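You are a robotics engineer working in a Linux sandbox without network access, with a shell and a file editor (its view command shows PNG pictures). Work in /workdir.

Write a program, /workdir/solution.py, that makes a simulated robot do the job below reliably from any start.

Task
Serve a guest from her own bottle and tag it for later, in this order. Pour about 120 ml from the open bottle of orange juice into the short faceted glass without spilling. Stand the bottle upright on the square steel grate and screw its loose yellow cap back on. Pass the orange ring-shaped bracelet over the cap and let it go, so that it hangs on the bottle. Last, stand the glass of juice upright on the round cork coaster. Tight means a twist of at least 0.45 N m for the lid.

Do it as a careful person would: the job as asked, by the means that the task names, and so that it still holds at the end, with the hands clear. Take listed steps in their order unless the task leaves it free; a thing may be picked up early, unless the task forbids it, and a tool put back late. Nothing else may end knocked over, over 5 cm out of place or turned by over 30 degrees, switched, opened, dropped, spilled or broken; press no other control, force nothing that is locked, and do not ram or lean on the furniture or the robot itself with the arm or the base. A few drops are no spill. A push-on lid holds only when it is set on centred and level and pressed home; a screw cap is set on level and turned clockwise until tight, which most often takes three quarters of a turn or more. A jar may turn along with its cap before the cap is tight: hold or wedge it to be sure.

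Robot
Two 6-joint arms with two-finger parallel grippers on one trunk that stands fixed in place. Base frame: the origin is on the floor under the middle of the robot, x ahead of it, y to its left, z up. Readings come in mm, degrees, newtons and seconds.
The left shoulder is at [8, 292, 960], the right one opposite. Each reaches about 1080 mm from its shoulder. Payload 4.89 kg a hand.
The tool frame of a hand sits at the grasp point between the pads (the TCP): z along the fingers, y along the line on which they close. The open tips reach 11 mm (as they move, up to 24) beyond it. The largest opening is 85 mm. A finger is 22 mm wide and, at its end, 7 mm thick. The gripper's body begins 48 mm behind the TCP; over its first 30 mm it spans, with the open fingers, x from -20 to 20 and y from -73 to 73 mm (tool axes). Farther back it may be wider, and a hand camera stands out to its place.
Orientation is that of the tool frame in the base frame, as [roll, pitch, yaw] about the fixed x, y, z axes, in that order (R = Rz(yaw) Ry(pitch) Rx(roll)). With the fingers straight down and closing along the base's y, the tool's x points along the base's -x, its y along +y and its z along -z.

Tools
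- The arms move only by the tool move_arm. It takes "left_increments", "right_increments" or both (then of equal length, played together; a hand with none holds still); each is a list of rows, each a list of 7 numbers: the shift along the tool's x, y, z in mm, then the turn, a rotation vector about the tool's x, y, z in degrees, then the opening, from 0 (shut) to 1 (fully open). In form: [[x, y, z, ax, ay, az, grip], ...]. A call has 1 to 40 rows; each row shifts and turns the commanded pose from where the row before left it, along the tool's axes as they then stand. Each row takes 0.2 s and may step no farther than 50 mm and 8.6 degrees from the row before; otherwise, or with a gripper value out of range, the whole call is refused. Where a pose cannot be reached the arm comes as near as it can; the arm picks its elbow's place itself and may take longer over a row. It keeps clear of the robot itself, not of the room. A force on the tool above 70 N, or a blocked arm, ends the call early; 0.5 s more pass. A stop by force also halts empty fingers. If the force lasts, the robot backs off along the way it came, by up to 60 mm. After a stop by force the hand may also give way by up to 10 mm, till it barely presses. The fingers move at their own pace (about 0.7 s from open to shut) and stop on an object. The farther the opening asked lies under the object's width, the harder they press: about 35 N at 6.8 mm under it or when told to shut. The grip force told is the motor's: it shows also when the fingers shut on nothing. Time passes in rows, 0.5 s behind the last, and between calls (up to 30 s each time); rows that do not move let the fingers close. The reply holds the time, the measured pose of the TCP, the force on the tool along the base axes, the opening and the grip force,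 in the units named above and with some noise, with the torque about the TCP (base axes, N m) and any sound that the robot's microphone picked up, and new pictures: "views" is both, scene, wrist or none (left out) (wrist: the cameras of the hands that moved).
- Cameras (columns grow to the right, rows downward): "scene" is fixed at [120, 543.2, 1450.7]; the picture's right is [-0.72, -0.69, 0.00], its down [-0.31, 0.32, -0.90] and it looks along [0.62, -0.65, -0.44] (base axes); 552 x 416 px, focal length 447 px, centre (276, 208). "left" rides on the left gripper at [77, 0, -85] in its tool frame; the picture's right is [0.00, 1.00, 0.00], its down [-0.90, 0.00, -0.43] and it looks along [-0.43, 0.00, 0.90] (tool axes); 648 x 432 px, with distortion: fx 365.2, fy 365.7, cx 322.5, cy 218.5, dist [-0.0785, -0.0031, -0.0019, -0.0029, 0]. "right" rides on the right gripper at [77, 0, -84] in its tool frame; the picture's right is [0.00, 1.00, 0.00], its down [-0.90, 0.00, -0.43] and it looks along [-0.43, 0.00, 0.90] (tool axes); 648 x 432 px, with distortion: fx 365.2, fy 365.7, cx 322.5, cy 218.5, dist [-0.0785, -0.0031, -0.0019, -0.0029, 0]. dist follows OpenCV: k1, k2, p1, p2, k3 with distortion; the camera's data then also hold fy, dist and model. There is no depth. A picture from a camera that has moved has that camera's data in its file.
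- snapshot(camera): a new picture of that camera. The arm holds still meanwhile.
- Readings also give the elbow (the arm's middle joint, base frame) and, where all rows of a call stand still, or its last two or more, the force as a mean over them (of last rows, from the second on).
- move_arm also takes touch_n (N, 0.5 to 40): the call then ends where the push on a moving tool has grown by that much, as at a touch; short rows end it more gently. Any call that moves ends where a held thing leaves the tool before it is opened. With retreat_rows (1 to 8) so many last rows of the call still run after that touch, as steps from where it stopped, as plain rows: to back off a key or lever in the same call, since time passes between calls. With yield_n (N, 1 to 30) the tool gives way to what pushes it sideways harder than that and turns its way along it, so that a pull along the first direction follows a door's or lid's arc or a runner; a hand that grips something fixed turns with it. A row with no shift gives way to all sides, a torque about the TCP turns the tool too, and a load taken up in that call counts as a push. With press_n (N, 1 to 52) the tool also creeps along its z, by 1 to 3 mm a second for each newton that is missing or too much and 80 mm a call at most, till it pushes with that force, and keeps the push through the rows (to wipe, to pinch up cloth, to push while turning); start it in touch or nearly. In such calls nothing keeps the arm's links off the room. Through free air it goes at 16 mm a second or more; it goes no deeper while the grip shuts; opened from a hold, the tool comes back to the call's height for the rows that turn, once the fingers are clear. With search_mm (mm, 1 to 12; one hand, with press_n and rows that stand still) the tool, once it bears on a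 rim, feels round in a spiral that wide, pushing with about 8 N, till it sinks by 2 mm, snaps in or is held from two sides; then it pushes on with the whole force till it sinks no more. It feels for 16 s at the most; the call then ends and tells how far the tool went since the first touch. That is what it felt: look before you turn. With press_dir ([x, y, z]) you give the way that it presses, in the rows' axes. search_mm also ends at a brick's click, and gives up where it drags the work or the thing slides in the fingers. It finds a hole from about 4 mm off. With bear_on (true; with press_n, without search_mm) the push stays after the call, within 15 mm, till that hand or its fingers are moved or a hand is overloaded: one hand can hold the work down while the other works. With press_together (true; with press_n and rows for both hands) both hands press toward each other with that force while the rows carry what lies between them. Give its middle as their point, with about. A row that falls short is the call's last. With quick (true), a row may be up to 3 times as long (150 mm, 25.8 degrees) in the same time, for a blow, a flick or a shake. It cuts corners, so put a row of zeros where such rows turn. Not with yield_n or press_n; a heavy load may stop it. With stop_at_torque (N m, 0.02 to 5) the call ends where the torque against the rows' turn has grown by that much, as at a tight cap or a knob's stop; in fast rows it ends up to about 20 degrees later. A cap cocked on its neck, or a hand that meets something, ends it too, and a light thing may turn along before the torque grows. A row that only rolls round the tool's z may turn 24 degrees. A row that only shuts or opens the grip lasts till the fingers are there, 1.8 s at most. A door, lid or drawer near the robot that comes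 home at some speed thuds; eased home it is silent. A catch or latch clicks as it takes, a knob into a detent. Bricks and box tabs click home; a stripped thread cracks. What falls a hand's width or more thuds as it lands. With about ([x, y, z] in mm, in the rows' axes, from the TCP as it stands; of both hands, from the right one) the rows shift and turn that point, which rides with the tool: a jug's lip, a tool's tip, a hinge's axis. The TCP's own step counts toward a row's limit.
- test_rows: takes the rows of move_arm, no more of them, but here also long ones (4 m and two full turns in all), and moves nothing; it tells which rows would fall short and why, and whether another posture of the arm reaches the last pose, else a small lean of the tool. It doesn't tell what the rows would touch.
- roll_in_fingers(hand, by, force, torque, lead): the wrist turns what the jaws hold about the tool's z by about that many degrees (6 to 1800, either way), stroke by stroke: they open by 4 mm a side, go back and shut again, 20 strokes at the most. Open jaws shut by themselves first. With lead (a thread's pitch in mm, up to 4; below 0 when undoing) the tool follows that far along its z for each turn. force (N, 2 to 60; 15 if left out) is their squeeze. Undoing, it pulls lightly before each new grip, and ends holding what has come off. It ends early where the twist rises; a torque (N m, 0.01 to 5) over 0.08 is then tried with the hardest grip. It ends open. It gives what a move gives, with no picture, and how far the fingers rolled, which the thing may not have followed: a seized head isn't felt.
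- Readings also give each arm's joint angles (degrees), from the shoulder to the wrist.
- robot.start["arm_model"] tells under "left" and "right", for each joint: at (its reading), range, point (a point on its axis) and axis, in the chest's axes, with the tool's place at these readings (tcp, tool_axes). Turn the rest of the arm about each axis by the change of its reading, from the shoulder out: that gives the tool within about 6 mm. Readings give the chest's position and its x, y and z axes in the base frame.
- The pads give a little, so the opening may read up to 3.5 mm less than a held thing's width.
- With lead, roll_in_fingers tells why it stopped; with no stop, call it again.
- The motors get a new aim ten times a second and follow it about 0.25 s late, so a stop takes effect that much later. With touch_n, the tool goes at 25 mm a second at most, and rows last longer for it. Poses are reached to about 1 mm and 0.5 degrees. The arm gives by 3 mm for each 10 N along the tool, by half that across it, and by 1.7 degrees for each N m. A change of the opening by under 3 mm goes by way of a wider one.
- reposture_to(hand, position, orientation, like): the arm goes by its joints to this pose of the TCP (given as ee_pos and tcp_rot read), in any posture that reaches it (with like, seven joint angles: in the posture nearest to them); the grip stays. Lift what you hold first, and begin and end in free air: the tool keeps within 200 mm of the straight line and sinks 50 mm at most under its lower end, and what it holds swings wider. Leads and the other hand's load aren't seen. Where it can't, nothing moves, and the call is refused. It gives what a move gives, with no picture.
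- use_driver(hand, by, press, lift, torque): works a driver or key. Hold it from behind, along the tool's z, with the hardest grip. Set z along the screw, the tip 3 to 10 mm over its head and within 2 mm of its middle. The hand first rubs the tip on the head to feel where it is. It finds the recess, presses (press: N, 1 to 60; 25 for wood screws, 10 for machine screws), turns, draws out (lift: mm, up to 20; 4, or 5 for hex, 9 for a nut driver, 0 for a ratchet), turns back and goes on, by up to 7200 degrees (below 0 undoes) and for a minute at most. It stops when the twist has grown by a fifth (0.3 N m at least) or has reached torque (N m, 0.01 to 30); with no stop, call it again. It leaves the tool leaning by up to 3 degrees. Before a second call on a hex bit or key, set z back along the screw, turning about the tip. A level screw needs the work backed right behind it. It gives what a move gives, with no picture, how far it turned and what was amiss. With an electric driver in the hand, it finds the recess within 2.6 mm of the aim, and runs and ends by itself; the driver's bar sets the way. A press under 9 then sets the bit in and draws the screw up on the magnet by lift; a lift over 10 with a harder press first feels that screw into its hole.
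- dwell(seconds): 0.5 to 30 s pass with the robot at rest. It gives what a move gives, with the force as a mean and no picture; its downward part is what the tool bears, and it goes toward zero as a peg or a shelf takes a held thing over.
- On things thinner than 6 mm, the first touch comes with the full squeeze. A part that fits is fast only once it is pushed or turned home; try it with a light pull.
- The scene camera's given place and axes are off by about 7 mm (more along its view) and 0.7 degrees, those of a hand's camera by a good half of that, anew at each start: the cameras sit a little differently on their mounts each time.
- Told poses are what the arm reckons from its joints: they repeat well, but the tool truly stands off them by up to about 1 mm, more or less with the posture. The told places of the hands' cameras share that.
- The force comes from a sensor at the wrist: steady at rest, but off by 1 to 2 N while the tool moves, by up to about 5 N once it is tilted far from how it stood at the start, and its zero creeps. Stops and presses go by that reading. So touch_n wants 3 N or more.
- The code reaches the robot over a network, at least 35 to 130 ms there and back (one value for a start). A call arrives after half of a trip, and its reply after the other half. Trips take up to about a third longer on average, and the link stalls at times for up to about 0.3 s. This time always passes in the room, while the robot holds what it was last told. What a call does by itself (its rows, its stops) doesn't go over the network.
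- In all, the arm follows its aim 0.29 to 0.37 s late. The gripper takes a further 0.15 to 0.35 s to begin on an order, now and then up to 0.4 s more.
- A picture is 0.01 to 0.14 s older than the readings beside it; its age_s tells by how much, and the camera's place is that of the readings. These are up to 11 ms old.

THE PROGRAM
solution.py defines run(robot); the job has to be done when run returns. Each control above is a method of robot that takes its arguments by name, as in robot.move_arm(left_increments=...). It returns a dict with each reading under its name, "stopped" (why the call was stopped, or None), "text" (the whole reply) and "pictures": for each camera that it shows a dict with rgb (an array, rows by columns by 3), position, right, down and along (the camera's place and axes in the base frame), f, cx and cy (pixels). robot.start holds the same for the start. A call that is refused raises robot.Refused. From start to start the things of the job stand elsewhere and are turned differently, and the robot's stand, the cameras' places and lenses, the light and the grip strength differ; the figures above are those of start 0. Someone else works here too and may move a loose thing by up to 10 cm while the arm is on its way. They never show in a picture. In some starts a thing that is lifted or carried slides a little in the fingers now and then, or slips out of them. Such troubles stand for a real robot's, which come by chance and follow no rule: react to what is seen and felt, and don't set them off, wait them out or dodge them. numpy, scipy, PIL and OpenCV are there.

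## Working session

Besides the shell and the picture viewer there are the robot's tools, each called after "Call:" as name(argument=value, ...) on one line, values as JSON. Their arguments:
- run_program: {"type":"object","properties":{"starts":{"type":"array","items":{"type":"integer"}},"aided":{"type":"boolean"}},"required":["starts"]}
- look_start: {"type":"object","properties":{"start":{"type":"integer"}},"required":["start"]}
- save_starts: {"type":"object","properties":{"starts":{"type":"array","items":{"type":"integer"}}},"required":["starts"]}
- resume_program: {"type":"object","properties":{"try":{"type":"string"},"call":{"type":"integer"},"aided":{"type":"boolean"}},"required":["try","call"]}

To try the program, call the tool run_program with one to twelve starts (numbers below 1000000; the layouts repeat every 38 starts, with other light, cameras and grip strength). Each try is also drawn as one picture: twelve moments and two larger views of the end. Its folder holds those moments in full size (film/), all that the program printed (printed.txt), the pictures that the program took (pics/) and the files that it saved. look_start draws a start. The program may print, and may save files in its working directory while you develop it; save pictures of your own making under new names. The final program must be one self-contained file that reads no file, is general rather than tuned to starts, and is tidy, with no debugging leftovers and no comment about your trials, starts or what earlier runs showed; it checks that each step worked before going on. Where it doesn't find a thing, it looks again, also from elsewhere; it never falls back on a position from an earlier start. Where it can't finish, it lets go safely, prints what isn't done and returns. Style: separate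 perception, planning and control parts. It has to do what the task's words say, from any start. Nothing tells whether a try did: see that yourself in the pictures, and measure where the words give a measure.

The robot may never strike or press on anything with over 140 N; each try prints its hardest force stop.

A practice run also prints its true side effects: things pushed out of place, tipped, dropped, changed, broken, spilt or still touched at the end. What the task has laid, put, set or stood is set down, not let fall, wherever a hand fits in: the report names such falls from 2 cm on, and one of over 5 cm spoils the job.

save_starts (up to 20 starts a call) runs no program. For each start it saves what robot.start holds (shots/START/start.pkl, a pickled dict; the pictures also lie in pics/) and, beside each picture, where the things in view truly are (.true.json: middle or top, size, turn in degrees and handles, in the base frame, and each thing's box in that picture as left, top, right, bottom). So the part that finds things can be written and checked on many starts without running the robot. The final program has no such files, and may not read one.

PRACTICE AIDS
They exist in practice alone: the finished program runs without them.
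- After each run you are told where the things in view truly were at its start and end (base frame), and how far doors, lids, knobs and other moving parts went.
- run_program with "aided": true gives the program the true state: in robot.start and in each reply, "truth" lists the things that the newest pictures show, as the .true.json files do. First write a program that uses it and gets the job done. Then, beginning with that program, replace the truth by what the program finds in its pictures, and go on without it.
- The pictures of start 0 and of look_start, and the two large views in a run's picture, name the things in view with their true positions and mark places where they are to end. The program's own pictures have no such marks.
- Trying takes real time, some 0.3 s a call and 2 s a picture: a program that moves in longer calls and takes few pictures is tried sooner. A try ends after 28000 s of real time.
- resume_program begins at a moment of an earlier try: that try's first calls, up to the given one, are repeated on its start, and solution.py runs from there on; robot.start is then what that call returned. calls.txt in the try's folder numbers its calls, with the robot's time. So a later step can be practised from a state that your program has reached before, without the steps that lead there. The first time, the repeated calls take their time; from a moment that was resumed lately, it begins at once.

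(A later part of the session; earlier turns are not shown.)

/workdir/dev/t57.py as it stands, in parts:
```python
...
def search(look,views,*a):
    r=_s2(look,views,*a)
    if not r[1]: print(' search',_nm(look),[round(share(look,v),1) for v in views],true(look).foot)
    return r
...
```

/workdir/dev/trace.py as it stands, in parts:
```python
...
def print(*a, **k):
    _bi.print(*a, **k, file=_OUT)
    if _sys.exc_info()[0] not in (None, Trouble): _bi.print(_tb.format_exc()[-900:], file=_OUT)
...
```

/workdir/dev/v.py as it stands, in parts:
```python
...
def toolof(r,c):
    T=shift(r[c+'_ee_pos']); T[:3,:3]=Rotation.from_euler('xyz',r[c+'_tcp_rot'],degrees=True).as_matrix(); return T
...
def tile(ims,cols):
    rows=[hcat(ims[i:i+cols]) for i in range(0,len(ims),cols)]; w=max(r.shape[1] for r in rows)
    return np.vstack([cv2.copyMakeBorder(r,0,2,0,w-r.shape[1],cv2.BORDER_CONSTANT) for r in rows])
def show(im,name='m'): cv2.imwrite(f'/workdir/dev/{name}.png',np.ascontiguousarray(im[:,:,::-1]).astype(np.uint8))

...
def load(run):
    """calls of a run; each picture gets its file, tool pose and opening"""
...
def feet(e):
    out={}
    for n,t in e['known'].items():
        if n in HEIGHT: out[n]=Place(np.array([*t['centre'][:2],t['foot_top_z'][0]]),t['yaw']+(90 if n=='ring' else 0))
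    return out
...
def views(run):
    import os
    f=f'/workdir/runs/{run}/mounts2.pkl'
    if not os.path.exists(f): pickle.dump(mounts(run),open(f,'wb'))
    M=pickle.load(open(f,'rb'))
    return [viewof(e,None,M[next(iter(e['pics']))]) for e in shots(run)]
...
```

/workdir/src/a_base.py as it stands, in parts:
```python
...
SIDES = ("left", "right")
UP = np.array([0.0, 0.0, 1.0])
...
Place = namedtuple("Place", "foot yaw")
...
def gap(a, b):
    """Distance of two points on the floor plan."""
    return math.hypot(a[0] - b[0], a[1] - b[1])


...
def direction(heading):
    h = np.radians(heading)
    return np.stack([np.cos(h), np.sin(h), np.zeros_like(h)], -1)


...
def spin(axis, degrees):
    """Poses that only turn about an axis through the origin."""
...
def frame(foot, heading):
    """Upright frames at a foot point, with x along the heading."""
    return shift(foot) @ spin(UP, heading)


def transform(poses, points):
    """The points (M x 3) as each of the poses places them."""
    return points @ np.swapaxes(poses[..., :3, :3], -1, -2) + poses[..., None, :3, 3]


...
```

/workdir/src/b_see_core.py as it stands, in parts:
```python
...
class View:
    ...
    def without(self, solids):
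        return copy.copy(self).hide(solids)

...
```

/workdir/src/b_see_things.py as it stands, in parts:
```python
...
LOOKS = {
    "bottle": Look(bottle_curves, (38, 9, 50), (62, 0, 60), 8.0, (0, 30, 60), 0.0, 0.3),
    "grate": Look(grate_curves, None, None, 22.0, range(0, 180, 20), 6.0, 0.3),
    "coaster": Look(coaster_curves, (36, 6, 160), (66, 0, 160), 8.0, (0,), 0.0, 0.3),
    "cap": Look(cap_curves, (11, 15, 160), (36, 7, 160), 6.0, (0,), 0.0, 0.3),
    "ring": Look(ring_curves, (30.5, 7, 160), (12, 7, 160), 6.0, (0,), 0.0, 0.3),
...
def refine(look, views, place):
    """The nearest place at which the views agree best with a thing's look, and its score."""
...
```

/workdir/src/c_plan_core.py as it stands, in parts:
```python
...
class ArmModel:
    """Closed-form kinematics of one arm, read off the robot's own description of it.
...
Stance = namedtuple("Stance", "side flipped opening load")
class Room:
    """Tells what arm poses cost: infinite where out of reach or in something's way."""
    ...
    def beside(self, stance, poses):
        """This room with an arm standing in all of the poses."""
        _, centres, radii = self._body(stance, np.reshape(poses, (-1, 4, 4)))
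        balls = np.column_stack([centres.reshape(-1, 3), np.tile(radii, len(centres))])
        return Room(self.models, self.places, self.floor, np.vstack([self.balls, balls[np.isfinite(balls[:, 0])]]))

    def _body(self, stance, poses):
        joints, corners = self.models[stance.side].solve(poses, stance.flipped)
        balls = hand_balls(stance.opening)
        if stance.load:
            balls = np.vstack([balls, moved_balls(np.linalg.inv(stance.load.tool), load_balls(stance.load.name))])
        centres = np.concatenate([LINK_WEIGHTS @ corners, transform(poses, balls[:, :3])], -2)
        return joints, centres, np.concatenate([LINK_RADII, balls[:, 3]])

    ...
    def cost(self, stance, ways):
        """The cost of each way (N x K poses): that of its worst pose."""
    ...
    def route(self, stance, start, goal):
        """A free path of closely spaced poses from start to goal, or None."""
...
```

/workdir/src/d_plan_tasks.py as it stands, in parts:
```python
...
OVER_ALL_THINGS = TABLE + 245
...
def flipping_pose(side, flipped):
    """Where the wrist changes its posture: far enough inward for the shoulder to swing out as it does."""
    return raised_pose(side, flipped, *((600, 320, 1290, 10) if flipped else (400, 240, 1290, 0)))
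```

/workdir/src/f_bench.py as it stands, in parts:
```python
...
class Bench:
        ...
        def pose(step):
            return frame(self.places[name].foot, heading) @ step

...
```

```bash
cd /workdir && cat src/d_plan_tasks.py
```

```text
# A way to hold a thing: the wrist posture, the tool's pose in the thing's frame, the opening
# before the fingers close, a cost that ranks it, and the sign that the wrist's roll has to keep
# where it is close to its limit and the thing must not be rolled over.
Grip = namedtuple("Grip", "flipped tool opening cost roll", defaults=(0,))
# A grip used by one arm from one heading.
Grasp = namedtuple("Grasp", "cost side grip heading")
Pour = namedtuple("Pour", "cost grasp heading sense watch")
Screw = namedtuple("Screw", "cost side grip first last")
NO_GRASP = Grasp(np.inf, None, None, None)

HEADINGS = np.arange(-180.0, 180.0, 5.0)
WIDTH = {"bottle": 73.5, "glass": 73.0, "cap": 41.0, "ring": 64.0}
WIDTH_SLACK = 6.0                   # how far from its width the fingers may stop on a thing
CAMERA_IN_TOOL = np.array([77.0, 0.0, -84.0])
LIFT = 34.0                         # how far a thing is raised before it is carried
AWKWARD = 6.0                       # the cost of a step above which things are better moved first
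STEEPEST_TILT = 84.0
CAP_PLAY = 0.9                      # how far off the neck's middle the cap still goes on
OVER_ALL_THINGS = TABLE + 245
WORK_AREA = (380.0, -560.0), (1200.0, 600.0)


def side_grip(dip, height, back, cost, roll=0):
    return Grip(roll == 0, tool_pose(dip, True, -back, height), FULL_OPENING, cost, roll)


def top_grip(name, dip, camera_up, cost):
    """A grip on a flat thing with the lowest corner of the pads just clear of the counter."""
    tip, sin, cos = tip_reach(WIDTH[name]), math.sin(math.radians(dip)), math.cos(math.radians(dip))
    ahead = 11 * sin - tip * cos - 11 * (dip - 45) / 45
    tool = tool_pose(dip, camera_up, ahead, 2 + tip * sin + 11 * cos)
    return Grip(False, tool, min(FULL_OPENING, WIDTH[name] + 24), cost)


LEVEL_GRIPS = [side_grip(0, 95, 0, 0.0), side_grip(0, 95, 6, 1.0)]
GRIPS = {
    "bottle": LEVEL_GRIPS + [side_grip(22, 105, 7, 2.0, roll) for roll in (-1, 1)],
    "glass": [side_grip(16, 41, 5, 0.0), side_grip(12, 44, 5, 0.5), side_grip(8, 47, 6, 1.2),
              side_grip(28, 40, 11, 3.0, -1), side_grip(28, 40, 11, 3.0, 1)],
    "cap": [top_grip("cap", 90, False, 0.0), top_grip("cap", 75, False, 1.0), top_grip("cap", 60, False, 2.0),
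            top_grip("cap", 45, True, 4.0)],
    "ring": [top_grip("ring", 90, False, 0.0), top_grip("ring", 75, False, 0.5), top_grip("ring", 60, False, 1.0),
             top_grip("ring", 48, True, 2.0), top_grip("ring", 38, True, 3.0)],
}


def approach(name, tool):
    """Tool poses in the thing's frame, from where the hand has a good look up to the grip."""
    if HEIGHT[name] < 20:
        steps = [(0, 0, 75), (0, 0, 35), (0, 0, 0)]
    else:
        steps = [(-125, 0, 50 if name == "bottle" else 35), (-75, 0, 0), (-35, 0, 0), (0, 0, 0)]
    return shift(steps) @ tool


def handling_cost(room, side, name, grip, foot, headings):
    """For each heading, the cost of taking the thing from this spot or leaving it there."""
    frames = frame(foot, headings)[:, None]
    under = [n for n in BASES if n in room.places and foot[2] > TABLE + 3 and gap(room.places[n].foot, foot) < RADIUS[n]]
    empty = Stance(side, grip.flipped, grip.opening, None)
    loaded = Stance(side, grip.flipped, WIDTH[name], Load(name, grip.tool))
    room = room.without(name)
    cost = grip.cost + room.without(*under).cost(empty, frames @ approach(name, grip.tool))
    if grip.roll:
        cost[room.models[side].solve(frames[:, 0] @ grip.tool, grip.flipped)[0][:, 5] * grip.roll < 0] = np.inf
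    possible = np.isfinite(cost)
    cost[possible] += 0.3 * room.cost(loaded, frames[possible] @ shift(LIFT * UP) @ grip.tool)
    return cost


def plan_grasp(room, side, name, grip, near=None):
    """The best heading, near a given one if any, to take a thing from.

    The bottle is taken by its flats and the bracelet beside its chip.
    """
    place = room.places[name]
    if name == "bottle":
        skew = np.repeat(np.arange(-15.0, 16.0, 5.0), 4)
        headings, extra = wrap(place.yaw + np.tile([0, 90, 180, 270], 7) + skew), (skew / 7) ** 2
    elif name == "ring":
        headings, extra = HEADINGS, np.maximum(0, np.abs(wrap(HEADINGS - place.yaw, 180)) - 40) / 15
    else:
        headings, extra = HEADINGS, 0.0
    if near is not None:
        turn = np.abs(wrap(headings - near))
        extra = extra + np.where(turn < 16, turn / 50, np.inf)
    return cheapest(room, side, grip, place.foot, headings,
                    handling_cost(room, side, name, grip, place.foot, headings) + extra)


def plan_setting_down(room, side, name, grip, foot, extra=0.0):
    return cheapest(room, side, grip, foot, HEADINGS, handling_cost(room, side, name, grip, foot, HEADINGS) + extra)


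def cheapest(room, side, grip, foot, headings, costs):
    """The grasp of least cost; among equals, the one that points most nearly away from the shoulder."""
    costs = costs + np.abs(wrap(headings - bearing(foot - room.models[side].base))) / 300
    best = int(np.argmin(costs))
    return Grasp(costs[best], side, grip, headings[best]) if np.isfinite(costs[best]) else NO_GRASP


def least(plans):
    return min(plans, key=lambda plan: plan.cost, default=NO_GRASP)


def plan_move(room, name, foot, sides=SIDES):
    """The grasp with which one arm takes a thing and also gets it to the foot point."""
    def both_ends(side, grip):
        grasp = plan_grasp(room, side, name, grip)
        if not np.isfinite(grasp.cost):
            return NO_GRASP
        return grasp._replace(cost=grasp.cost + plan_setting_down(room, side, name, grip, foot).cost)

    return least(both_ends(side, grip) for side in sides for grip in GRIPS[name])


def elbow_room(room, name, spots):
    """How far a thing at each of the spots would be from the nearest other one."""
    return np.min([np.linalg.norm(spots[..., :2] - p.foot[:2], axis=-1) - RADIUS[n] - RADIUS[name]
                   for n, p in room.places.items() if n != name], axis=0)


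def free_spots(room, name, count=24):
    """Clear spots among the things or between them and the robot's middle, roomy and central ones first."""
    feet = np.array([(600.0, 0.0)] + [p.foot[:2] for p in room.places.values()])
    walls = ConvexHull(feet, qhull_options="QJ").equations
    spots = np.array(list(itertools.product(np.arange(520.0, 1000.0, 30.0), np.arange(-360.0, 361.0, 30.0))))
    spots = spots[(spots @ walls[:, :2].T + walls[:, 2]).max(1) < 40]
    space = elbow_room(room, name, spots)
    rank = np.linalg.norm(spots - (820, 0), axis=1) - 2 * np.minimum(space, 90)
    chosen = []
    for spot in spots[space > 20][np.argsort(rank[space > 20])]:
        if len(chosen) < count and all(gap(spot, c) > 50 for c in chosen):
            chosen.append(np.append(spot, TABLE))
    return chosen


def plan_relay(room, name, judge, good_enough=4.0):
    """A spot to move a thing to so that the next step, which `judge` prices, becomes possible."""
    best_cost, best_spot = np.inf, None
    for tried, spot in enumerate(free_spots(room, name)):
        move = plan_move(room, name, spot)
        if move.cost < best_cost:
            heading = plan_setting_down(room, move.side, name, move.grip, spot).heading
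            after = judge(room.having(name, Place(spot, heading)))
            if move.cost + after < best_cost:
                best_cost, best_spot = move.cost + after, spot
            if after < good_enough / 2:
                break
        if best_spot is not None and tried >= 7:
            break
    return best_cost, best_spot


def pouring_frames(glass, heading, sense, tilts):
    """Poses of the bottle as it tips sideways (sense +1: to the left of the heading) over the glass."""
    tilts = np.asarray(tilts, float)
    rad = np.radians(tilts)
    clear = LIFT + BOTTLE_MOUTH * np.cos(rad) + (37 - MOUTH_RADIUS) * np.sin(rad)
    back = np.interp(tilts, (0, 30, 55, 65), (110, 65, 18, 6))
    lip = np.stack([0 * tilts, -sense * back, np.maximum(clear, HEIGHT["glass"] + 32)], -1)
    tipped = shift(lip) @ spin((1, 0, 0), -sense * tilts) @ shift((0, -sense * MOUTH_RADIUS, -BOTTLE_MOUTH))
    return frame(glass, np.asarray(heading)[..., None]) @ tipped


def plan_tipping(room, side, grip):
    """Heading and sense of the pour for the arm that has the bottle, and the pose of the hand that watches."""
    glass = room.places["glass"].foot
    room = room.without("bottle")
    pourer = Stance(side, grip.flipped, WIDTH["bottle"], Load("bottle", grip.tool))
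    watcher = Stance(other(side), True, FULL_OPENING, None)
    headings = np.arange(-90.0, 91.0, 10.0)
    ways = [(heading, sense) for sense in (1, -1) for heading in headings]
    poses = np.concatenate([pouring_frames(glass, headings, sense, (0, 20, 40, 60, 72, 90)) for sense in (1, -1)])
    poses = poses @ grip.tool
    costs = room.cost(pourer, poses)
    stands = [tool_pose(0, True, -back, 110) for back in (160, 210, 270)]
    posts = np.concatenate([frame(glass, headings) @ stand for stand in stands])
    behind = glass + np.array([90, 130, 170])[:, None, None] * direction(headings)
    clutter = sum((np.linalg.norm((behind - place.foot)[..., :2], axis=-1) < RADIUS[name] + 35).any(0)
                  for name, place in room.places.items() if name in ("cap", "ring", "coaster"))
    best = Pour(np.inf, None, None, None, None)
    for i in np.argsort(costs)[:8]:
        if costs[i] >= best.cost:
            break
        heading, sense = ways[i]
        slant = np.cos(np.radians(headings - heading - 90 * sense))
        watch = room.beside(pourer, poses[i]).cost(watcher, posts[:, None]) / 2
        watch += np.tile(slant ** 2 + clutter, 3) + np.repeat((0.0, 0.6, 1.5), len(headings))
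        if costs[i] + watch.min() < best.cost:
            best = Pour(costs[i] + watch.min(), None, heading, sense, posts[watch.argmin()])
    return best


def pouring_step(history, portion):
    """How much farther to tip, from the (time, tilt, ml) seen so far; None when it is time to stop."""
    times, tilts, amounts = np.array(history[-4:]).T
    flow = max(0.0, np.polyfit(times, amounts, 1)[0]) if len(times) > 1 else 0.0
    missing = portion - amounts[-2:].mean() - 0.9 * flow
    if missing < 2:
        return None
    if amounts[-1] < 3:
        return 3.0 if tilts[-1] < 68 else 1.0
    if missing > 35:
        return 0.5 if flow < 6.0 else 0.0
    return 0.4 if flow < 3.0 and np.ptp(tilts[-3:]) == 0 else 0.0


def top_of(room, name):
    return room.places[name].foot + HEIGHT[name] * UP


def seat_of(room, name):
    return room.places["bottle"].foot + SEAT[name] * UP


def ground_under(room, spot):
    """The point of the counter, grate or coaster below a spot."""
    for name, radius in (("grate", GRATE_SIDE / 2), ("coaster", RADIUS["coaster"] - 5)):
        if name in room.places:
            x, y, _ = transform(np.linalg.inv(frame(*room.places[name])), spot[None])[0]
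            if (max(abs(x), abs(y)) if name == "grate" else math.hypot(x, y)) < radius:
                return np.append(spot[:2], TABLE + HEIGHT[name])
    return np.append(spot[:2], TABLE)


def plan_pour(room):
    """The whole pour with the things where they stand, up to the bottle's place on the grate."""
    def with_grip(side, grip):
        grasp = plan_grasp(room, side, "bottle", grip)
        if not np.isfinite(grasp.cost):
            return NO_GRASP
        pour = plan_tipping(room, side, grip)
        standing = plan_setting_down(room, side, "bottle", grasp.grip, top_of(room, "grate"))
        return pour._replace(cost=pour.cost + grasp.cost + min(standing.cost, 6.0) / 2, grasp=grasp)

    return least(with_grip(side, grip) for side in SIDES for grip in LEVEL_GRIPS)


def plan_strokes(room, side, grip):
    """The widest clockwise sweep of headings in which a hand can turn the cap on a bottle."""
    ways = frame(seat_of(room, "cap"), HEADINGS)[:, None] @ shift([(0, 0, -4), (0, 0, 35)]) @ grip.tool
    free = room.without("bottle").cost(Stance(side, False, grip.opening, None), ways) < 4.5
    roll = room.models[side].solve(ways[:, 0], False)[0][:, 5]
    first, steps = None, 0
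    for i in np.flatnonzero(free):
        n = 0
        while n < 60 and free[i - n - 1] and abs(roll[i - n - 1] - roll[i - n]) < 30:
            n += 1
        if n > steps:
            first, steps = HEADINGS[i], n
    if steps < 7:
        return Screw(np.inf, side, grip, None, None)
    return Screw(grip.cost + 30 / steps, side, grip, first, first - 5.0 * steps)


def plan_holding(room, side):
    return least(plan_grasp(room, side, "bottle", grip) for grip in LEVEL_GRIPS)


def plan_turning(room, side):
    return least(plan_strokes(room, side, grip) for grip in GRIPS["cap"])


def plan_tightening(room):
    """The grasp that holds the bottle, priced with how well the other hand can then turn the cap."""
    def with_holder(side):
        hold = plan_holding(room, side)
        if not np.isfinite(hold.cost):
            return NO_GRASP
        pose = frame(room.places["bottle"].foot, hold.heading) @ hold.grip.tool
        turn = plan_turning(room.beside(Stance(side, True, WIDTH["bottle"], None), pose), other(side))
        return hold._replace(cost=hold.cost / 2 + turn.cost)

    return least(with_holder(side) for side in SIDES)


def tightening_costs(room):
    """For each heading that the bottle may be set on the grate at, how awkward it gets to tighten the cap."""
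    yaws = np.arange(0.0, 90.0, 15.0)
    costs = [min(plan_tightening(room.having("bottle", Place(top_of(room, "grate"), yaw))).cost, 15.0) for yaw in yaws]
    return np.interp(HEADINGS, yaws, costs, period=90.0)


def plan_lowering(room, side, name, grip):
    """The heading at which a hand lowers the cap or the bracelet over the bottle's neck."""
    seat = seat_of(room, name)
    ways = frame(seat, HEADINGS)[:, None] @ shift([(0, 0, 0), (0, 0, 45), (0, 0, 90)]) @ grip.tool
    costs = room.without("bottle", name).cost(Stance(side, False, grip.opening, None), ways)
    return cheapest(room, side, grip, seat, HEADINGS, costs)


def peeking_spot(tool):
    """Where to hold the cap, from the neck's middle, for the hand's camera to see the collar past it."""
    return min(0.0, -72.0 - transform(tool, CAMERA_IN_TOOL[None])[0, 0]), 0.0


def next_peck(misses):
    """Where, from the neck's supposed middle, the cap most likely goes on after it has caught at the misses."""
    spots = grid((0.25, 0.25), 14)
    odds = np.exp(-0.5 * ((spots / (1.3, 0.8)) ** 2).sum(1))
    for miss in misses:
        odds[np.linalg.norm(spots - miss, axis=1) < CAP_PLAY] *= 0.1
    return spots[((cdist(spots, spots) < CAP_PLAY) @ odds).argmax()]


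def plan_fetching(room, name):
    """The grasp that picks the cap or the bracelet up, priced with lowering it over the neck."""
    def with_grip(side, grip):
        grasp = plan_grasp(room, side, name, grip)
        if not np.isfinite(grasp.cost):
            return NO_GRASP
        return grasp._replace(cost=grasp.cost + plan_lowering(room, side, name, grip).cost)

    return least(with_grip(side, grip) for side in SIDES for grip in GRIPS[name])


def plan_taking_over(room, side):
    """The steep grip on the cap with which a hand best gets it over the bottle."""
    return min(GRIPS["cap"][:3], key=lambda grip: grip.cost + plan_lowering(room, side, "cap", grip).cost)


def plan_handovers(room, side, tool, grip):
    """Ways, best first, to pass on a cap that is held upside down: the giver's pose and the taker's approach."""
    spots = np.array(list(itertools.product((520.0, 620.0, 720.0), (-120.0, 0.0, 120.0), (1080.0, 1200.0))))
    turns = np.array(list(itertools.product(np.arange(-180.0, 180.0, 20.0), (65.0, 90.0, 115.0), range(0, 360, 45))))
    turns = spin(UP, turns[:, 0]) @ spin((0, 1, 0), turns[:, 1]) @ spin(UP, turns[:, 2])
    caps = (shift(spots)[:, None] @ turns).reshape(-1, 4, 4)
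    giver = Stance(side, False, WIDTH["cap"], Load("cap", tool))
    receiver = Stance(other(side), False, grip.opening, None)
    over = shift(HEIGHT["cap"] * UP) @ spin((1, 1, 0), 180.0)
    receive = caps[:, None] @ over @ approach("cap", grip.tool)
    costs = room.cost(receiver, receive) + (caps[:, 2, 3] - TABLE) / 200
    possible = np.isfinite(costs)
    costs[possible] += room.cost(giver, caps[possible, None] @ shift([(0, 0, 0), (0, 0, 60)]) @ tool)
    for i in np.argsort(costs)[:np.isfinite(costs).sum()]:
        if np.isfinite(room.beside(giver, caps[i] @ tool).cost(receiver, receive[i, None, :1])[0]):
            yield caps[i] @ tool, receive[i]


def plan_look(room, later, stance, now, target, pitch, distance):
    """Tool poses, best first, from which the hand's camera sees a point about as asked.

    They also suit the room as it will be later, when the other arm has moved on.
    """
    headings, poses, extra = np.arange(-180.0, 180.0, 15.0), [], []
    for steeper, farther in itertools.product((0, -10, 10, -20), (1.0, 1.25, 0.85, 1.55)):
        tool = tool_pose(pitch + steeper + (-21 if stance.flipped else 21), stance.flipped)
        sight = tool_pose(pitch + steeper, True)[:3, 2]
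        tool[:3, 3] = -distance * farther * sight - tool[:3, :3] @ CAMERA_IN_TOOL
        poses.append(frame(target, headings) @ tool)
        extra += [abs(steeper) / 12 + abs(math.log(farther)) * 5] * len(headings)
    poses = np.concatenate(poses)
    costs = later.cost(stance, poses[:, None]) + extra + np.linalg.norm(poses[:, :3, 3] - now[:3, 3], axis=1) / 600
    costs += np.abs(wrap(np.tile(headings, 16) - bearing(target - room.models[stance.side].base))) / 90
    poses, costs = poses[np.isfinite(costs)], costs[np.isfinite(costs)]
    hidden = obstruction(room, poses, target)
    order = np.argsort(costs + 10 * hidden + 4 * obstruction(later, poses, target))
    return poses[order[hidden[order] < 0.5][:6]]


def obstruction(room, poses, target):
    """For each pose of a hand, from 0 to 1, how much the bottle or the other arm hides a target from its camera."""
    balls, cameras = room.balls, transform(poses, CAMERA_IN_TOOL[None])[:, 0]
    bottle = room.places.get("bottle")
    if bottle and gap(bottle.foot, target) > 60:
        balls = np.vstack([balls, moved_balls(frame(*bottle), load_balls("bottle"))])
    if not len(balls) or not len(cameras):
        return np.zeros(len(cameras))
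    rays = target + np.linspace(0.15, 1, 14)[:, None] * (cameras[:, None] - target)
    clear = (cdist(rays.reshape(-1, 3), balls[:, :3]) - balls[:, 3]).reshape(len(cameras), -1, len(balls))
    return np.clip(1 - clear.min((1, 2)) / 60, 0, 1)


def plan_standing_off(room, stance, stops):
    """Poses, nearest first, at which an arm can wait beside the stops on its way."""
    steps = np.vstack([reach * direction(np.arange(0.0, 360.0, 30.0)) for reach in (130.0, 260.0, 390.0)])
    poses = np.concatenate([shift(steps) @ stop for stop in stops])
    detour = sum(np.linalg.norm(poses[:, :3, 3] - stop[:3, 3], axis=1) for stop in stops)
    costs = room.cost(stance, poses[:, None]) + detour / 200
    return poses[np.argsort(costs)[:np.isfinite(costs).sum()]]


def survey_stops(side, round_):
    """Postures and poses from which a hand's camera sees its half of the counter; others for each round."""
    y, forward, turn = ((170, 0, 0), (60, -50, 15), (300, 30, -20), (200, -90, -10))[round_]
    sign = 1 if side == "left" else -1
    rows = ((False, 430, 1260, 90), (False, 640, 1230, 90), (False, 790, 1200, 70), (True, 620, 1220, 25))
    return [(flipped, frame((x + forward, sign * y - 30, z), sign * turn) @ tool_pose(dip, flipped))
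            for flipped, x, z, dip in rows]


def close_to(a, b):
    return np.linalg.norm(a[:3, 3] - b[:3, 3]) < 3 and np.linalg.norm(turn_between(a, b)) < 2


def raised_pose(side, flipped, x, y, z, heading):
    """A pose of the left hand, or its mirror image for the right one."""
    sign = 1 if side == "left" else -1
    return frame((x, sign * y, z), sign * heading) @ tool_pose(20 if flipped else 90, flipped)


def rest_poses(side, flipped):
    """High and close to the shoulder, clear of all things; the later ones make more room for the other arm."""
    rows = (((560, 420, 1280, 25), (470, 540, 1300, 55), (470, 540, 1480, 55)) if flipped else
            ((360, 320, 1290, 0), (330, 330, 1480, 0)))
    return [raised_pose(side, flipped, *row) for row in rows]


def flipping_pose(side, flipped):
    """Where the wrist changes its posture: far enough inward for the shoulder to swing out as it does."""
    return raised_pose(side, flipped, *((600, 320, 1290, 10) if flipped else (400, 240, 1290, 0)))
```

```bash
cd /workdir && python - <<'E'
exec(open('/workdir/dev/v.py').read())
ims=[]
for run,n in (('018_start62',188),('018_start64',181)):
    for v in views(run):
        if v.e['n']==n:
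            im=v.rgb.astype(np.uint8).copy(); ims.append(im)
            F=feet(v.e); print(run, {k:p.foot for k,p in F.items() if k in('bottle','cap','ring')}, v.eye)
show(tile(ims,2))
E
cat runs/018_start68/printed.txt | head -20; head -c 2500 runs/018_start68/calls.txt
```

```text
018_start62 {'bottle': array([441.,   1., 914.]), 'ring': array([ 440.,   -1., 1180.]), 'cap': array([ 441.,    1., 1136.])} [ 393.232  -57.735 1286.765]
018_start64 {'bottle': array([ 642., -183.,  914.]), 'ring': array([ 641., -182., 1178.]), 'cap': array([ 642., -183., 1136.])} [ 570.301 -205.769 1283.248]
 123 #61 ===== leave juice 0
Not done: find the things.
Not done: pour the juice.
Not done: stand the bottle on the grate.
Not done: set the cap on.
Not done: screw the cap tight.
Not done: hang the bracelet on the bottle.
Not done: stand the glass on the coaster.
calls 66 pics 19 wall 329 cpu 31 sim 129.5
1 2.8 s move_arm
2 2.9 s snapshot
3 4.7 s move_arm
4 4.7 s snapshot
5 6.3 s move_arm
6 6.3 s snapshot
7 10.6 s move_arm
8 15.2 s reposture_to
9 16.9 s move_arm
10 17.0 s snapshot
11 19.3 s move_arm
12 25.2 s dwell
13 26.1 s move_arm
14 26.9 s move_arm
15 30.9 s move_arm
16 35.4 s reposture_to
17 36.8 s move_arm
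18 36.9 s snapshot
19 38.6 s move_arm
20 38.7 s snapshot
21 40.3 s move_arm
22 40.3 s snapshot
23 44.4 s move_arm
24 45.5 s move_arm
25 50.0 s reposture_to
26 51.8 s move_arm
27 51.9 s snapshot
28 54.2 s move_arm
29 60.0 s dwell
30 60.9 s move_arm
31 61.7 s move_arm
32 65.7 s move_arm
33 70.2 s reposture_to
34 71.6 s move_arm
35 71.7 s snapshot
36 73.4 s move_arm
37 73.5 s snapshot
38 75.0 s move_arm
39 75.1 s snapshot
40 79.0 s move_arm
41 83.5 s reposture_to
42 85.3 s move_arm
43 85.3 s snapshot
44 87.5 s move_arm
45 93.4 s dwell
46 94.3 s move_arm
47 95.2 s move_arm
48 99.2 s move_arm
49 103.7 s reposture_to
50 105.1 s move_arm
51 105.2 s snapshot
52 107.0 s move_arm
53 107.0 s snapshot
54 108.6 s move_arm
55 108.6 s snapshot
56 112.8 s move_arm
57 113.9 s move_arm
58 118.4 s reposture_to
59 120.2 s move_arm
60 120.3 s snapshot
61 122.6 s move_arm
62 126.9 s move_arm
63 127.8 s move_arm
64 128.6 s move_arm
65 129.5 s move_arm
```

View /workdir/dev/m.png

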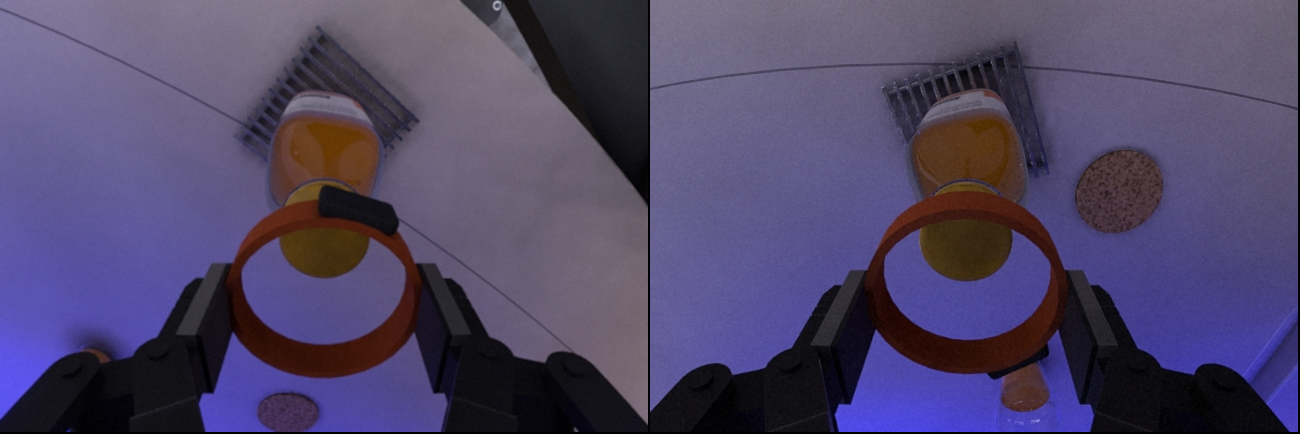

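```bash
cd /workdir && cat > dev/t70.py <<'E'
exec(open('/workdir/dev/v.py').read())
import os
def hoop_of(pose):
    piece=np.array([r*direction(np.float64(a))+z*UP for r in (27,36) for a in (-10,10) for z in (-1,15)])
    return transform(pose@spin(UP,np.arange(0.,360,20)),piece)
ims=[]
for d in sorted(glob.glob('/workdir/runs/01[4-8]_start*')):
    run=d.split('/')[-1]
    if not os.path.exists(d+'/log.pkl'): continue
    try: V=views(run)
    except Exception as ex: print(run,'skip',str(ex)[:50]); continue
    for v in V:
        F=feet(v.e)
        if not {'ring','cap','bottle'}<=F.keys(): continue
        if F['ring'].foot[2]>1160 and gap(F['ring'].foot,F['bottle'].foot)<8 and F['cap'].foot[2]>1100 and abs(v.opening-64)<6:
            cap=F['cap'].foot; known=Place(np.r_[cap[:2]+(1,-1),914+225-2.8],0.)
            out=[]
            for w in (v,v.without(hoop_of(frame(F['ring'].foot,0.)))):
                st=refine(LOOKS['cap'],[w],known); mv=search(LOOKS['cap'],[w],known.foot[:2]-15,known.foot[:2]+15,known.foot[2])
                out.append('stay %.1f %.2f mv %.1f %.2f'%(gap(st[0].foot,cap),st[1],gap(mv[0].foot,cap),mv[1]))
            print(run,v.e['n'],'dip %.0f'%np.degrees(np.arcsin(-v.tool[2,2])),' | '.join(out))
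E
python dev/t70.py 2>&1 | tail -50; cat runs/018_start68/trace.txt | head -30
```

```text
015_start38 206 dip 90 stay 1.2 0.64 mv 1.1 0.64 | stay 5.2 0.20 mv 5.2 0.17
015_start43 186 dip 48 stay 0.5 0.64 mv 0.5 0.64 | stay 2.4 0.47 mv 2.5 0.47
015_start45 219 dip 60 stay 2.0 0.42 mv 1.9 0.42 | stay 0.1 0.43 mv 0.0 0.43
015_start51 184 dip 75 stay 1.1 0.46 mv 1.2 0.46 | stay 1.8 0.30 mv 1.8 0.29
015_start52 185 dip 75 stay 3.7 0.44 mv 3.7 0.44 | stay 3.1 0.28 mv 3.4 0.28
015_start57 192 dip 38 stay 0.2 0.62 mv 0.3 0.62 | stay 0.2 0.62 mv 0.2 0.62
015_start72 205 dip 75 stay 1.6 0.51 mv 1.6 0.51 | stay 2.1 0.30 mv 2.2 0.30
016_start44 221 dip 60 stay 5.6 0.37 mv 5.7 0.37 | stay 2.8 0.43 mv 2.8 0.43
016_start47 192 dip 75 stay 1.1 0.46 mv 1.1 0.46 | stay 1.8 0.31 mv 1.8 0.31
016_start49 213 dip 90 stay 1.6 0.42 mv 1.6 0.42 | stay 9.5 0.08 mv 30.6 0.45
016_start54 165 dip 75 stay 1.7 0.52 mv 1.7 0.52 | stay 2.0 0.28 mv 2.0 0.28
016_start55 205 dip 90 stay 2.0 0.65 mv 2.0 0.65 | stay 2.2 0.54 mv 2.3 0.54
016_start56 182 dip 48 stay 1.6 0.68 mv 1.6 0.68 | stay 1.6 0.68 mv 1.7 0.68
016_start59 182 dip 75 stay 1.2 0.39 mv 1.2 0.39 | stay 1.2 0.21 mv 1.2 0.21
016_start77 224 dip 48 stay 0.9 0.65 mv 1.0 0.65 | stay 5.6 0.43 mv 5.7 0.43
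018_start61 195 dip 75 stay 2.1 0.46 mv 2.1 0.46 | stay 3.0 0.25 mv 2.9 0.25
018_start62 188 dip 90 stay 3.8 0.28 mv 40.3 0.34 | stay 12.1 0.04 mv 39.9 0.43
018_start63 181 dip 90 stay 2.1 0.51 mv 2.1 0.51 | stay 6.4 0.14 mv 33.5 0.40
018_start64 181 dip 90 stay 4.1 0.31 mv 4.1 0.31 | stay 10.0 0.08 mv 31.4 0.41
018_start64 233 dip 90 stay 1.1 0.62 mv 1.2 0.62 | stay 3.3 0.26 mv 3.3 0.26
018_start66 181 dip 90 stay 1.1 0.54 mv 1.2 0.54 | stay 10.4 0.10 mv 10.3 0.09
018_start67 181 dip 38 stay 2.2 0.66 mv 2.2 0.66 | stay 3.7 0.40 mv 3.6 0.41
018_start70 184 dip 75 stay 1.2 0.39 mv 1.2 0.39 | stay 4.0 0.46 mv 4.1 0.46
018_start73 182 dip 75 stay 2.4 0.51 mv 2.5 0.51 | stay 2.7 0.31 mv 2.6 0.31
018_start74 176 dip 48 stay 0.9 0.70 mv 0.8 0.70 | stay 5.7 0.42 mv 3.3 0.37
018_start75 180 dip 75 stay 2.9 0.44 mv 2.8 0.44 | stay 3.0 0.25 mv 2.8 0.25
018_start85 179 dip 75 stay 1.4 0.46 mv 1.4 0.46 | stay 2.0 0.31 mv 1.9 0.31
Setback: the right arm has no free way.
Setback: the right arm has no free way.
Setback: the right arm has no free way.
Setback: the right arm has no free way.
 123 #61 ===== leave juice 0
Not done: find the things.
Not done: pour the juice.
Not done: stand the bottle on the grate.
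Not done: set the cap on.
Not done: screw the cap tight.
Not done: hang the bracelet on the bottle.
Not done: stand the glass on the coaster.
calls 66 pics 19 wall 329 cpu 31 sim 129.5
```

Call:
save_starts(starts=[68])

```text
shots/68: start.pkl, pics/000_scene.true.json, pics/000_right.true.json, pics/000_left.true.json
```

```bash
cd /workdir && cat > dev/t71.py <<'E'
exec(open('/workdir/dev/v.py').read())
for f in ('c_plan_core','d_plan_tasks','e_control'): exec(open(f'/workdir/src/{f}.py').read())
L=load('018_start68'); S=pickle.load(open('/workdir/shots/68/start.pkl','rb'))
M={s:ArmModel(S,s) for s in SIDES}
for n in (0,11,13,14):
    r=L[n]['last']; print(n,[ (r[s+'_ee_pos'],r[s+'_tcp_rot'],r[s+'_joint angles']) for s in SIDES])
r=L[11]['last']
st={s:Stance(s,r[s+'_joint angles'][5]<0,85.,None) for s in SIDES}
room=Room(M,{},OVER_ALL_THINGS).beside(st['left'],toolof(r,'left'))
a,b=toolof(r,'right'),flipping_pose('right',False)
print(room.cost(st['right'],np.array([[a],[b]])), room.route(st['right'],a,b) is None)
j,c,rad=room._body(st['right'],a[None]); print(j,(c[0,:,2]-rad).round(0))
E
python dev/t71.py
```

```text
0 [([383.7, 56.5, 1250.9], [180.0, 0.0, -180.0], [32.3, -1.2, 0.0, 75.2, 74.0, 90.0, 32.3]), ([228.4, -575.7, 1319.8], [-180.0, 0.0, 180.0], [-78.5, -31.8, 0.0, 83.9, 52.2, 90.0, -78.5])]
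11 [([560.8, 420.9, 1279.1], [178.8, -70.0, 26.0], [-7.9, -9.6, 0.0, 88.3, -32.1, -105.8, 6.3]), ([228.6, -575.5, 1319.9], [-180.0, 0.0, 180.0], [-78.5, -31.7, 0.0, 83.9, 52.2, 90.0, -78.5])]
13 [([560.6, 420.8, 1279.2], [178.8, -70.0, 26.0], [-7.9, -9.6, 0.0, 88.4, -32.0, -105.8, 6.3]), ([228.4, -575.7, 1319.8], [-180.0, 0.0, 180.0], [-78.5, -31.8, 0.0, 83.9, 52.2, 90.0, -78.5])]
14 [([560.6, 420.7, 1279.2], [178.8, -70.0, 26.0], [-7.9, -9.6, 0.0, 88.4, -32.0, -105.8, 6.3]), ([228.4, -575.7, 1319.8], [-180.0, 0.0, 180.0], [-78.5, -31.8, 0.0, 83.9, 52.2, 90.0, -78.5])]
[inf  0.] True
[[-78.411 -31.739  83.892  52.144  90.001 -78.418]] [ 992. 1060. 1128. 1196. 1263. 1275. 1310. 1344. 1379. 1413. 1447. 1482. 1516. 1510. 1510. 1510. 1510. 1510. 1309. 1309. 1320. 1336. 1359. 1368. 1403. 1419. 1309. 1309. 1320. 1336. 1359. 1368. 1403.
 1419. 1387. 1416. 1449. 1483. 1417. 1394.]
```

```bash
cd /workdir && python - <<'E'
import pickle,glob
for k in sorted(int(p.split('/')[-2]) for p in glob.glob('shots/*/start.pkl')):
    S=pickle.load(open(f'shots/{k}/start.pkl','rb'))
    f=lambda v:' '.join('%5.0f'%x for x in v)
    print('%3d'%k,'|'.join(f(S[s+'_ee_pos'])+' j '+f([S[s+'_joint angles'][i] for i in (0,5,6)]) for s in ('left','right')), S['chest position'])
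E
```

```text
  0   356   155  1282 j    22    90    22|  345  -179  1291 j    19    90    19 [0.0, -0.0, 960.0]
  1   442   172  1251 j    16    90    16|  353  -162  1327 j    21    90    21 [-0.1, -0.1, 959.9]
  2   385    44  1318 j    34    90    34|  499  -350  1251 j    -8    90    -8 [0.1, 0.0, 960.1]
  3   437   184  1250 j    14    90    14|  374  -102  1251 j    28    90    28 [0.1, -0.2, 960.0]
  4   374   106  1251 j    28    90    28|  322  -217  1349 j    14    90    14 [0.2, 0.1, 960.0]
  5   385    47  1251 j    33    90    33|  481  -288  1250 j    -0    90    -0 [-0.1, 0.0, 960.0]
  6   344   180  1344 j    19    90    19|  360  -145  1305 j    23    90    23 [-0.1, -0.2, 959.7]
  7   358   149  1286 j    23    90    23|  352  -163  1306 j    21    90    21 [0.1, 0.0, 959.9]
  8   357   152  1290 j    22    90    23|  344  -178  1328 j    19    90    19 [-0.3, -0.1, 959.8]
  9   364   134  1289 j    25    90    24|  417  -224  1251 j    10    90     9 [-0.1, -0.1, 960.0]
 10   446   161  1251 j    17    90    17|  422  -216  1280 j    11    90    11 [0.0, 0.1, 960.2]
 11   334   197  1326 j    17    90    17|  376   -94  1251 j    29    90    29 [0.1, -0.0, 959.9]
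 12   333   200  1326 j    16    90    16|  370  -114  1250 j    27    90    27 [0.2, 0.1, 960.0]
 13   445   164  1251 j    17    90    17|  346  -177  1314 j    20    90    20 [-0.1, -0.2, 959.9]
 14   356   153  1286 j    22    90    22|  347  -174  1300 j    20    90    20 [0.0, -0.0, 960.0]
 15   432   198  1250 j    13    90    13|  370  -117  1313 j    26    90    26 [0.0, 0.1, 959.9]
 16   365   131  1301 j    25    90    25|  420  -220  1251 j    10    90    10 [0.0, -0.1, 960.1]
 17   482   286  1251 j    -0    90    -0|  369  -120  1292 j    26    90    26 [-0.0, -0.1, 959.9]
 18   371   112  1316 j    27    90    27|  344  -180  1344 j    19    90    19 [-0.1, -0.1, 960.0]
 19   332   201  1321 j    16    90    16|  376   -98  1290 j    28    90    28 [-0.0, 0.1, 959.9]
 20   361   141  1288 j    24    90    24|  356  -156  1298 j    22    90    22 [-0.1, 0.3, 959.7]
 21   368   124  1282 j    26    90    26|  433  -192  1251 j    14    90    14 [-0.1, -0.0, 960.1]
 22   368   124  1251 j    26    90    26|  418  -224  1251 j    10    90    10 [0.0, -0.0, 959.9]
 23   376    94  1297 j    29    90    29|  396  -262  1301 j     4    90     4 [0.1, -0.0, 960.2]
 24   380    80  1251 j    30    90    30|  428  -203  1250 j    12    90    12 [0.0, -0.2, 959.8]
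 25   370   119  1271 j    26    90    26|  354  -160  1292 j    22    90    22 [-0.1, 0.2, 960.0]
 26   383    64  1251 j    32    90    32|  327  -344  1371 j   -13    90   -13 [-0.1, 0.0, 960.0]
 27   349   170  1333 j    20    90    20|  432  -195  1251 j    13    90    13 [0.0, -0.1, 960.1]
 28   406   245  1272 j     7    90     7|  368  -124  1311 j    26    90    26 [-0.0, -0.0, 960.0]
 29   445   164  1251 j    17    90    16|  422  -216  1251 j    11    90    11 [0.2, 0.0, 959.9]
 30   379    78  1251 j    30    90    30|  473  -300  1251 j    -2    90    -2 [-0.0, -0.0, 960.0]
 31   342   184  1311 j    19    90    19|  357  -153  1304 j    22    90    22 [-0.0, -0.0, 960.0]
 32   371   115  1324 j    26    90    26|  361  -143  1301 j    24    90    24 [0.0, 0.0, 960.0]
 33   343   183  1311 j    19    90    19|  357  -152  1303 j    22    90    22 [-0.0, -0.1, 959.9]
 34   448   156  1251 j    18    90    18|  323  -215  1311 j    14    90    14 [-0.1, 0.1, 960.0]
 35   366   127  1251 j    25    90    25|  445  -164  1251 j    17    90    17 [-0.0, -0.1, 960.1]
 36   350   169  1282 j    20    90    20|  364  -135  1328 j    24    90    24 [-0.2, 0.0, 960.0]
 37   373   108  1303 j    27    90    27|  440  -177  1251 j    15    90    15 [0.1, -0.1, 960.2]
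 68   384    56  1251 j    32    90    32|  228  -576  1320 j   -78    90   -78 [-0.0, -0.2, 960.0]
```

Call:
save_starts(starts=[1000,1001,1002,1003,1004,1005,1006,1007,1008,1009,1010,1011,1012,1013,1014,1015,1016,1017,1018,1019])

```text
shots/1000: start.pkl, pics/000_scene.true.json, pics/000_right.true.json, pics/000_left.true.json
shots/1001: start.pkl, pics/000_scene.true.json, pics/000_right.true.json, pics/000_left.true.json
shots/1002: start.pkl, pics/000_scene.true.json, pics/000_right.true.json, pics/000_left.true.json
shots/1003: start.pkl, pics/000_scene.true.json, pics/000_right.true.json, pics/000_left.true.json
shots/1004: start.pkl, pics/000_scene.true.json, pics/000_right.true.json, pics/000_left.true.json
shots/1005: start.pkl, pics/000_scene.true.json, pics/000_right.true.json, pics/000_left.true.json
shots/1006: start.pkl, pics/000_scene.true.json, pics/000_right.true.json, pics/000_left.true.json
shots/1007: start.pkl, pics/000_scene.true.json, pics/000_right.true.json, pics/000_left.true.json
shots/1008: start.pkl, pics/000_scene.true.json, pics/000_right.true.json, pics/000_left.true.json
shots/1009: start.pkl, pics/000_scene.true.json, pics/000_right.true.json, pics/000_left.true.json
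shots/1010: start.pkl, pics/000_scene.true.json, pics/000_right.true.json, pics/000_left.true.json
shots/1011: start.pkl, pics/000_scene.true.json, pics/000_right.true.json, pics/000_left.true.json
shots/1012: start.pkl, pics/000_scene.true.json, pics/000_right.true.json, pics/000_left.true.json
shots/1013: start.pkl, pics/000_scene.true.json, pics/000_right.true.json, pics/000_left.true.json
shots/1014: start.pkl, pics/000_scene.true.json, pics/000_right.true.json, pics/000_left.true.json
shots/1015: start.pkl, pics/000_scene.true.json, pics/000_right.true.json, pics/000_left.true.json
shots/1016: start.pkl, pics/000_scene.true.json, pics/000_right.true.json, pics/000_left.true.json
shots/1017: start.pkl, pics/000_scene.true.json, pics/000_right.true.json, pics/000_left.true.json
shots/1018: start.pkl, pics/000_scene.true.json, pics/000_right.true.json, pics/000_left.true.json
shots/1019: start.pkl, pics/000_scene.true.json, pics/000_right.true.json, pics/000_left.true.json
```

Call:
save_starts(starts=[1020,1021,1022,1023,1024,1025,1026,1027,1028,1029,1030,1031,1032,1033,1034,1035,1036,1037,1056,1094])

```text
shots/1020: start.pkl, pics/000_scene.true.json, pics/000_right.true.json, pics/000_left.true.json
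shots/1021: start.pkl, pics/000_scene.true.json, pics/000_right.true.json, pics/000_left.true.json
shots/1022: start.pkl, pics/000_scene.true.json, pics/000_right.true.json, pics/000_left.true.json
shots/1023: start.pkl, pics/000_scene.true.json, pics/000_right.true.json, pics/000_left.true.json
shots/1024: start.pkl, pics/000_scene.true.json, pics/000_right.true.json, pics/000_left.true.json
shots/1025: start.pkl, pics/000_scene.true.json, pics/000_right.true.json, pics/000_left.true.json
shots/1026: start.pkl, pics/000_scene.true.json, pics/000_right.true.json, pics/000_left.true.json
shots/1027: start.pkl, pics/000_scene.true.json, pics/000_right.true.json, pics/000_left.true.json
shots/1028: start.pkl, pics/000_scene.true.json, pics/000_right.true.json, pics/000_left.true.json
shots/1029: start.pkl, pics/000_scene.true.json, pics/000_right.true.json, pics/000_left.true.json
shots/1030: start.pkl, pics/000_scene.true.json, pics/000_right.true.json, pics/000_left.true.json
shots/1031: start.pkl, pics/000_scene.true.json, pics/000_right.true.json, pics/000_left.true.json
shots/1032: start.pkl, pics/000_scene.true.json, pics/000_right.true.json, pics/000_left.true.json
shots/1033: start.pkl, pics/000_scene.true.json, pics/000_right.true.json, pics/000_left.true.json
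shots/1034: start.pkl, pics/000_scene.true.json, pics/000_right.true.json, pics/000_left.true.json
shots/1035: start.pkl, pics/000_scene.true.json, pics/000_right.true.json, pics/000_left.true.json
shots/1036: start.pkl, pics/000_scene.true.json, pics/000_right.true.json, pics/000_left.true.json
shots/1037: start.pkl, pics/000_scene.true.json, pics/000_right.true.json, pics/000_left.true.json
shots/1056: start.pkl, pics/000_scene.true.json, pics/000_right.true.json, pics/000_left.true.json
shots/1094: start.pkl, pics/000_scene.true.json, pics/000_right.true.json, pics/000_left.true.json
```

Call:
save_starts(starts=[1132,1170,1208,1052,1090,1128,1166,1066,1104,1142,1069,1107,1043,1081,1119,1049,1087,1050,1088,1126])

```text
shots/1132: start.pkl, pics/000_scene.true.json, pics/000_right.true.json, pics/000_left.true.json
shots/1170: start.pkl, pics/000_scene.true.json, pics/000_right.true.json, pics/000_left.true.json
shots/1208: start.pkl, pics/000_scene.true.json, pics/000_right.true.json, pics/000_left.true.json
shots/1052: start.pkl, pics/000_scene.true.json, pics/000_right.true.json, pics/000_left.true.json
shots/1090: start.pkl, pics/000_scene.true.json, pics/000_right.true.json, pics/000_left.true.json
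shots/1128: start.pkl, pics/000_scene.true.json, pics/000_right.true.json, pics/000_left.true.json
shots/1166: start.pkl, pics/000_scene.true.json, pics/000_right.true.json, pics/000_left.true.json
shots/1066: start.pkl, pics/000_scene.true.json, pics/000_right.true.json, pics/000_left.true.json
shots/1104: start.pkl, pics/000_scene.true.json, pics/000_right.true.json, pics/000_left.true.json
shots/1142: start.pkl, pics/000_scene.true.json, pics/000_right.true.json, pics/000_left.true.json
shots/1069: start.pkl, pics/000_scene.true.json, pics/000_right.true.json, pics/000_left.true.json
shots/1107: start.pkl, pics/000_scene.true.json, pics/000_right.true.json, pics/000_left.true.json
shots/1043: start.pkl, pics/000_scene.true.json, pics/000_right.true.json, pics/000_left.true.json
shots/1081: start.pkl, pics/000_scene.true.json, pics/000_right.true.json, pics/000_left.true.json
shots/1119: start.pkl, pics/000_scene.true.json, pics/000_right.true.json, pics/000_left.true.json
shots/1049: start.pkl, pics/000_scene.true.json, pics/000_right.true.json, pics/000_left.true.json
shots/1087: start.pkl, pics/000_scene.true.json, pics/000_right.true.json, pics/000_left.true.json
shots/1050: start.pkl, pics/000_scene.true.json, pics/000_right.true.json, pics/000_left.true.json
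shots/1088: start.pkl, pics/000_scene.true.json, pics/000_right.true.json, pics/000_left.true.json
shots/1126: start.pkl, pics/000_scene.true.json, pics/000_right.true.json, pics/000_left.true.json
```

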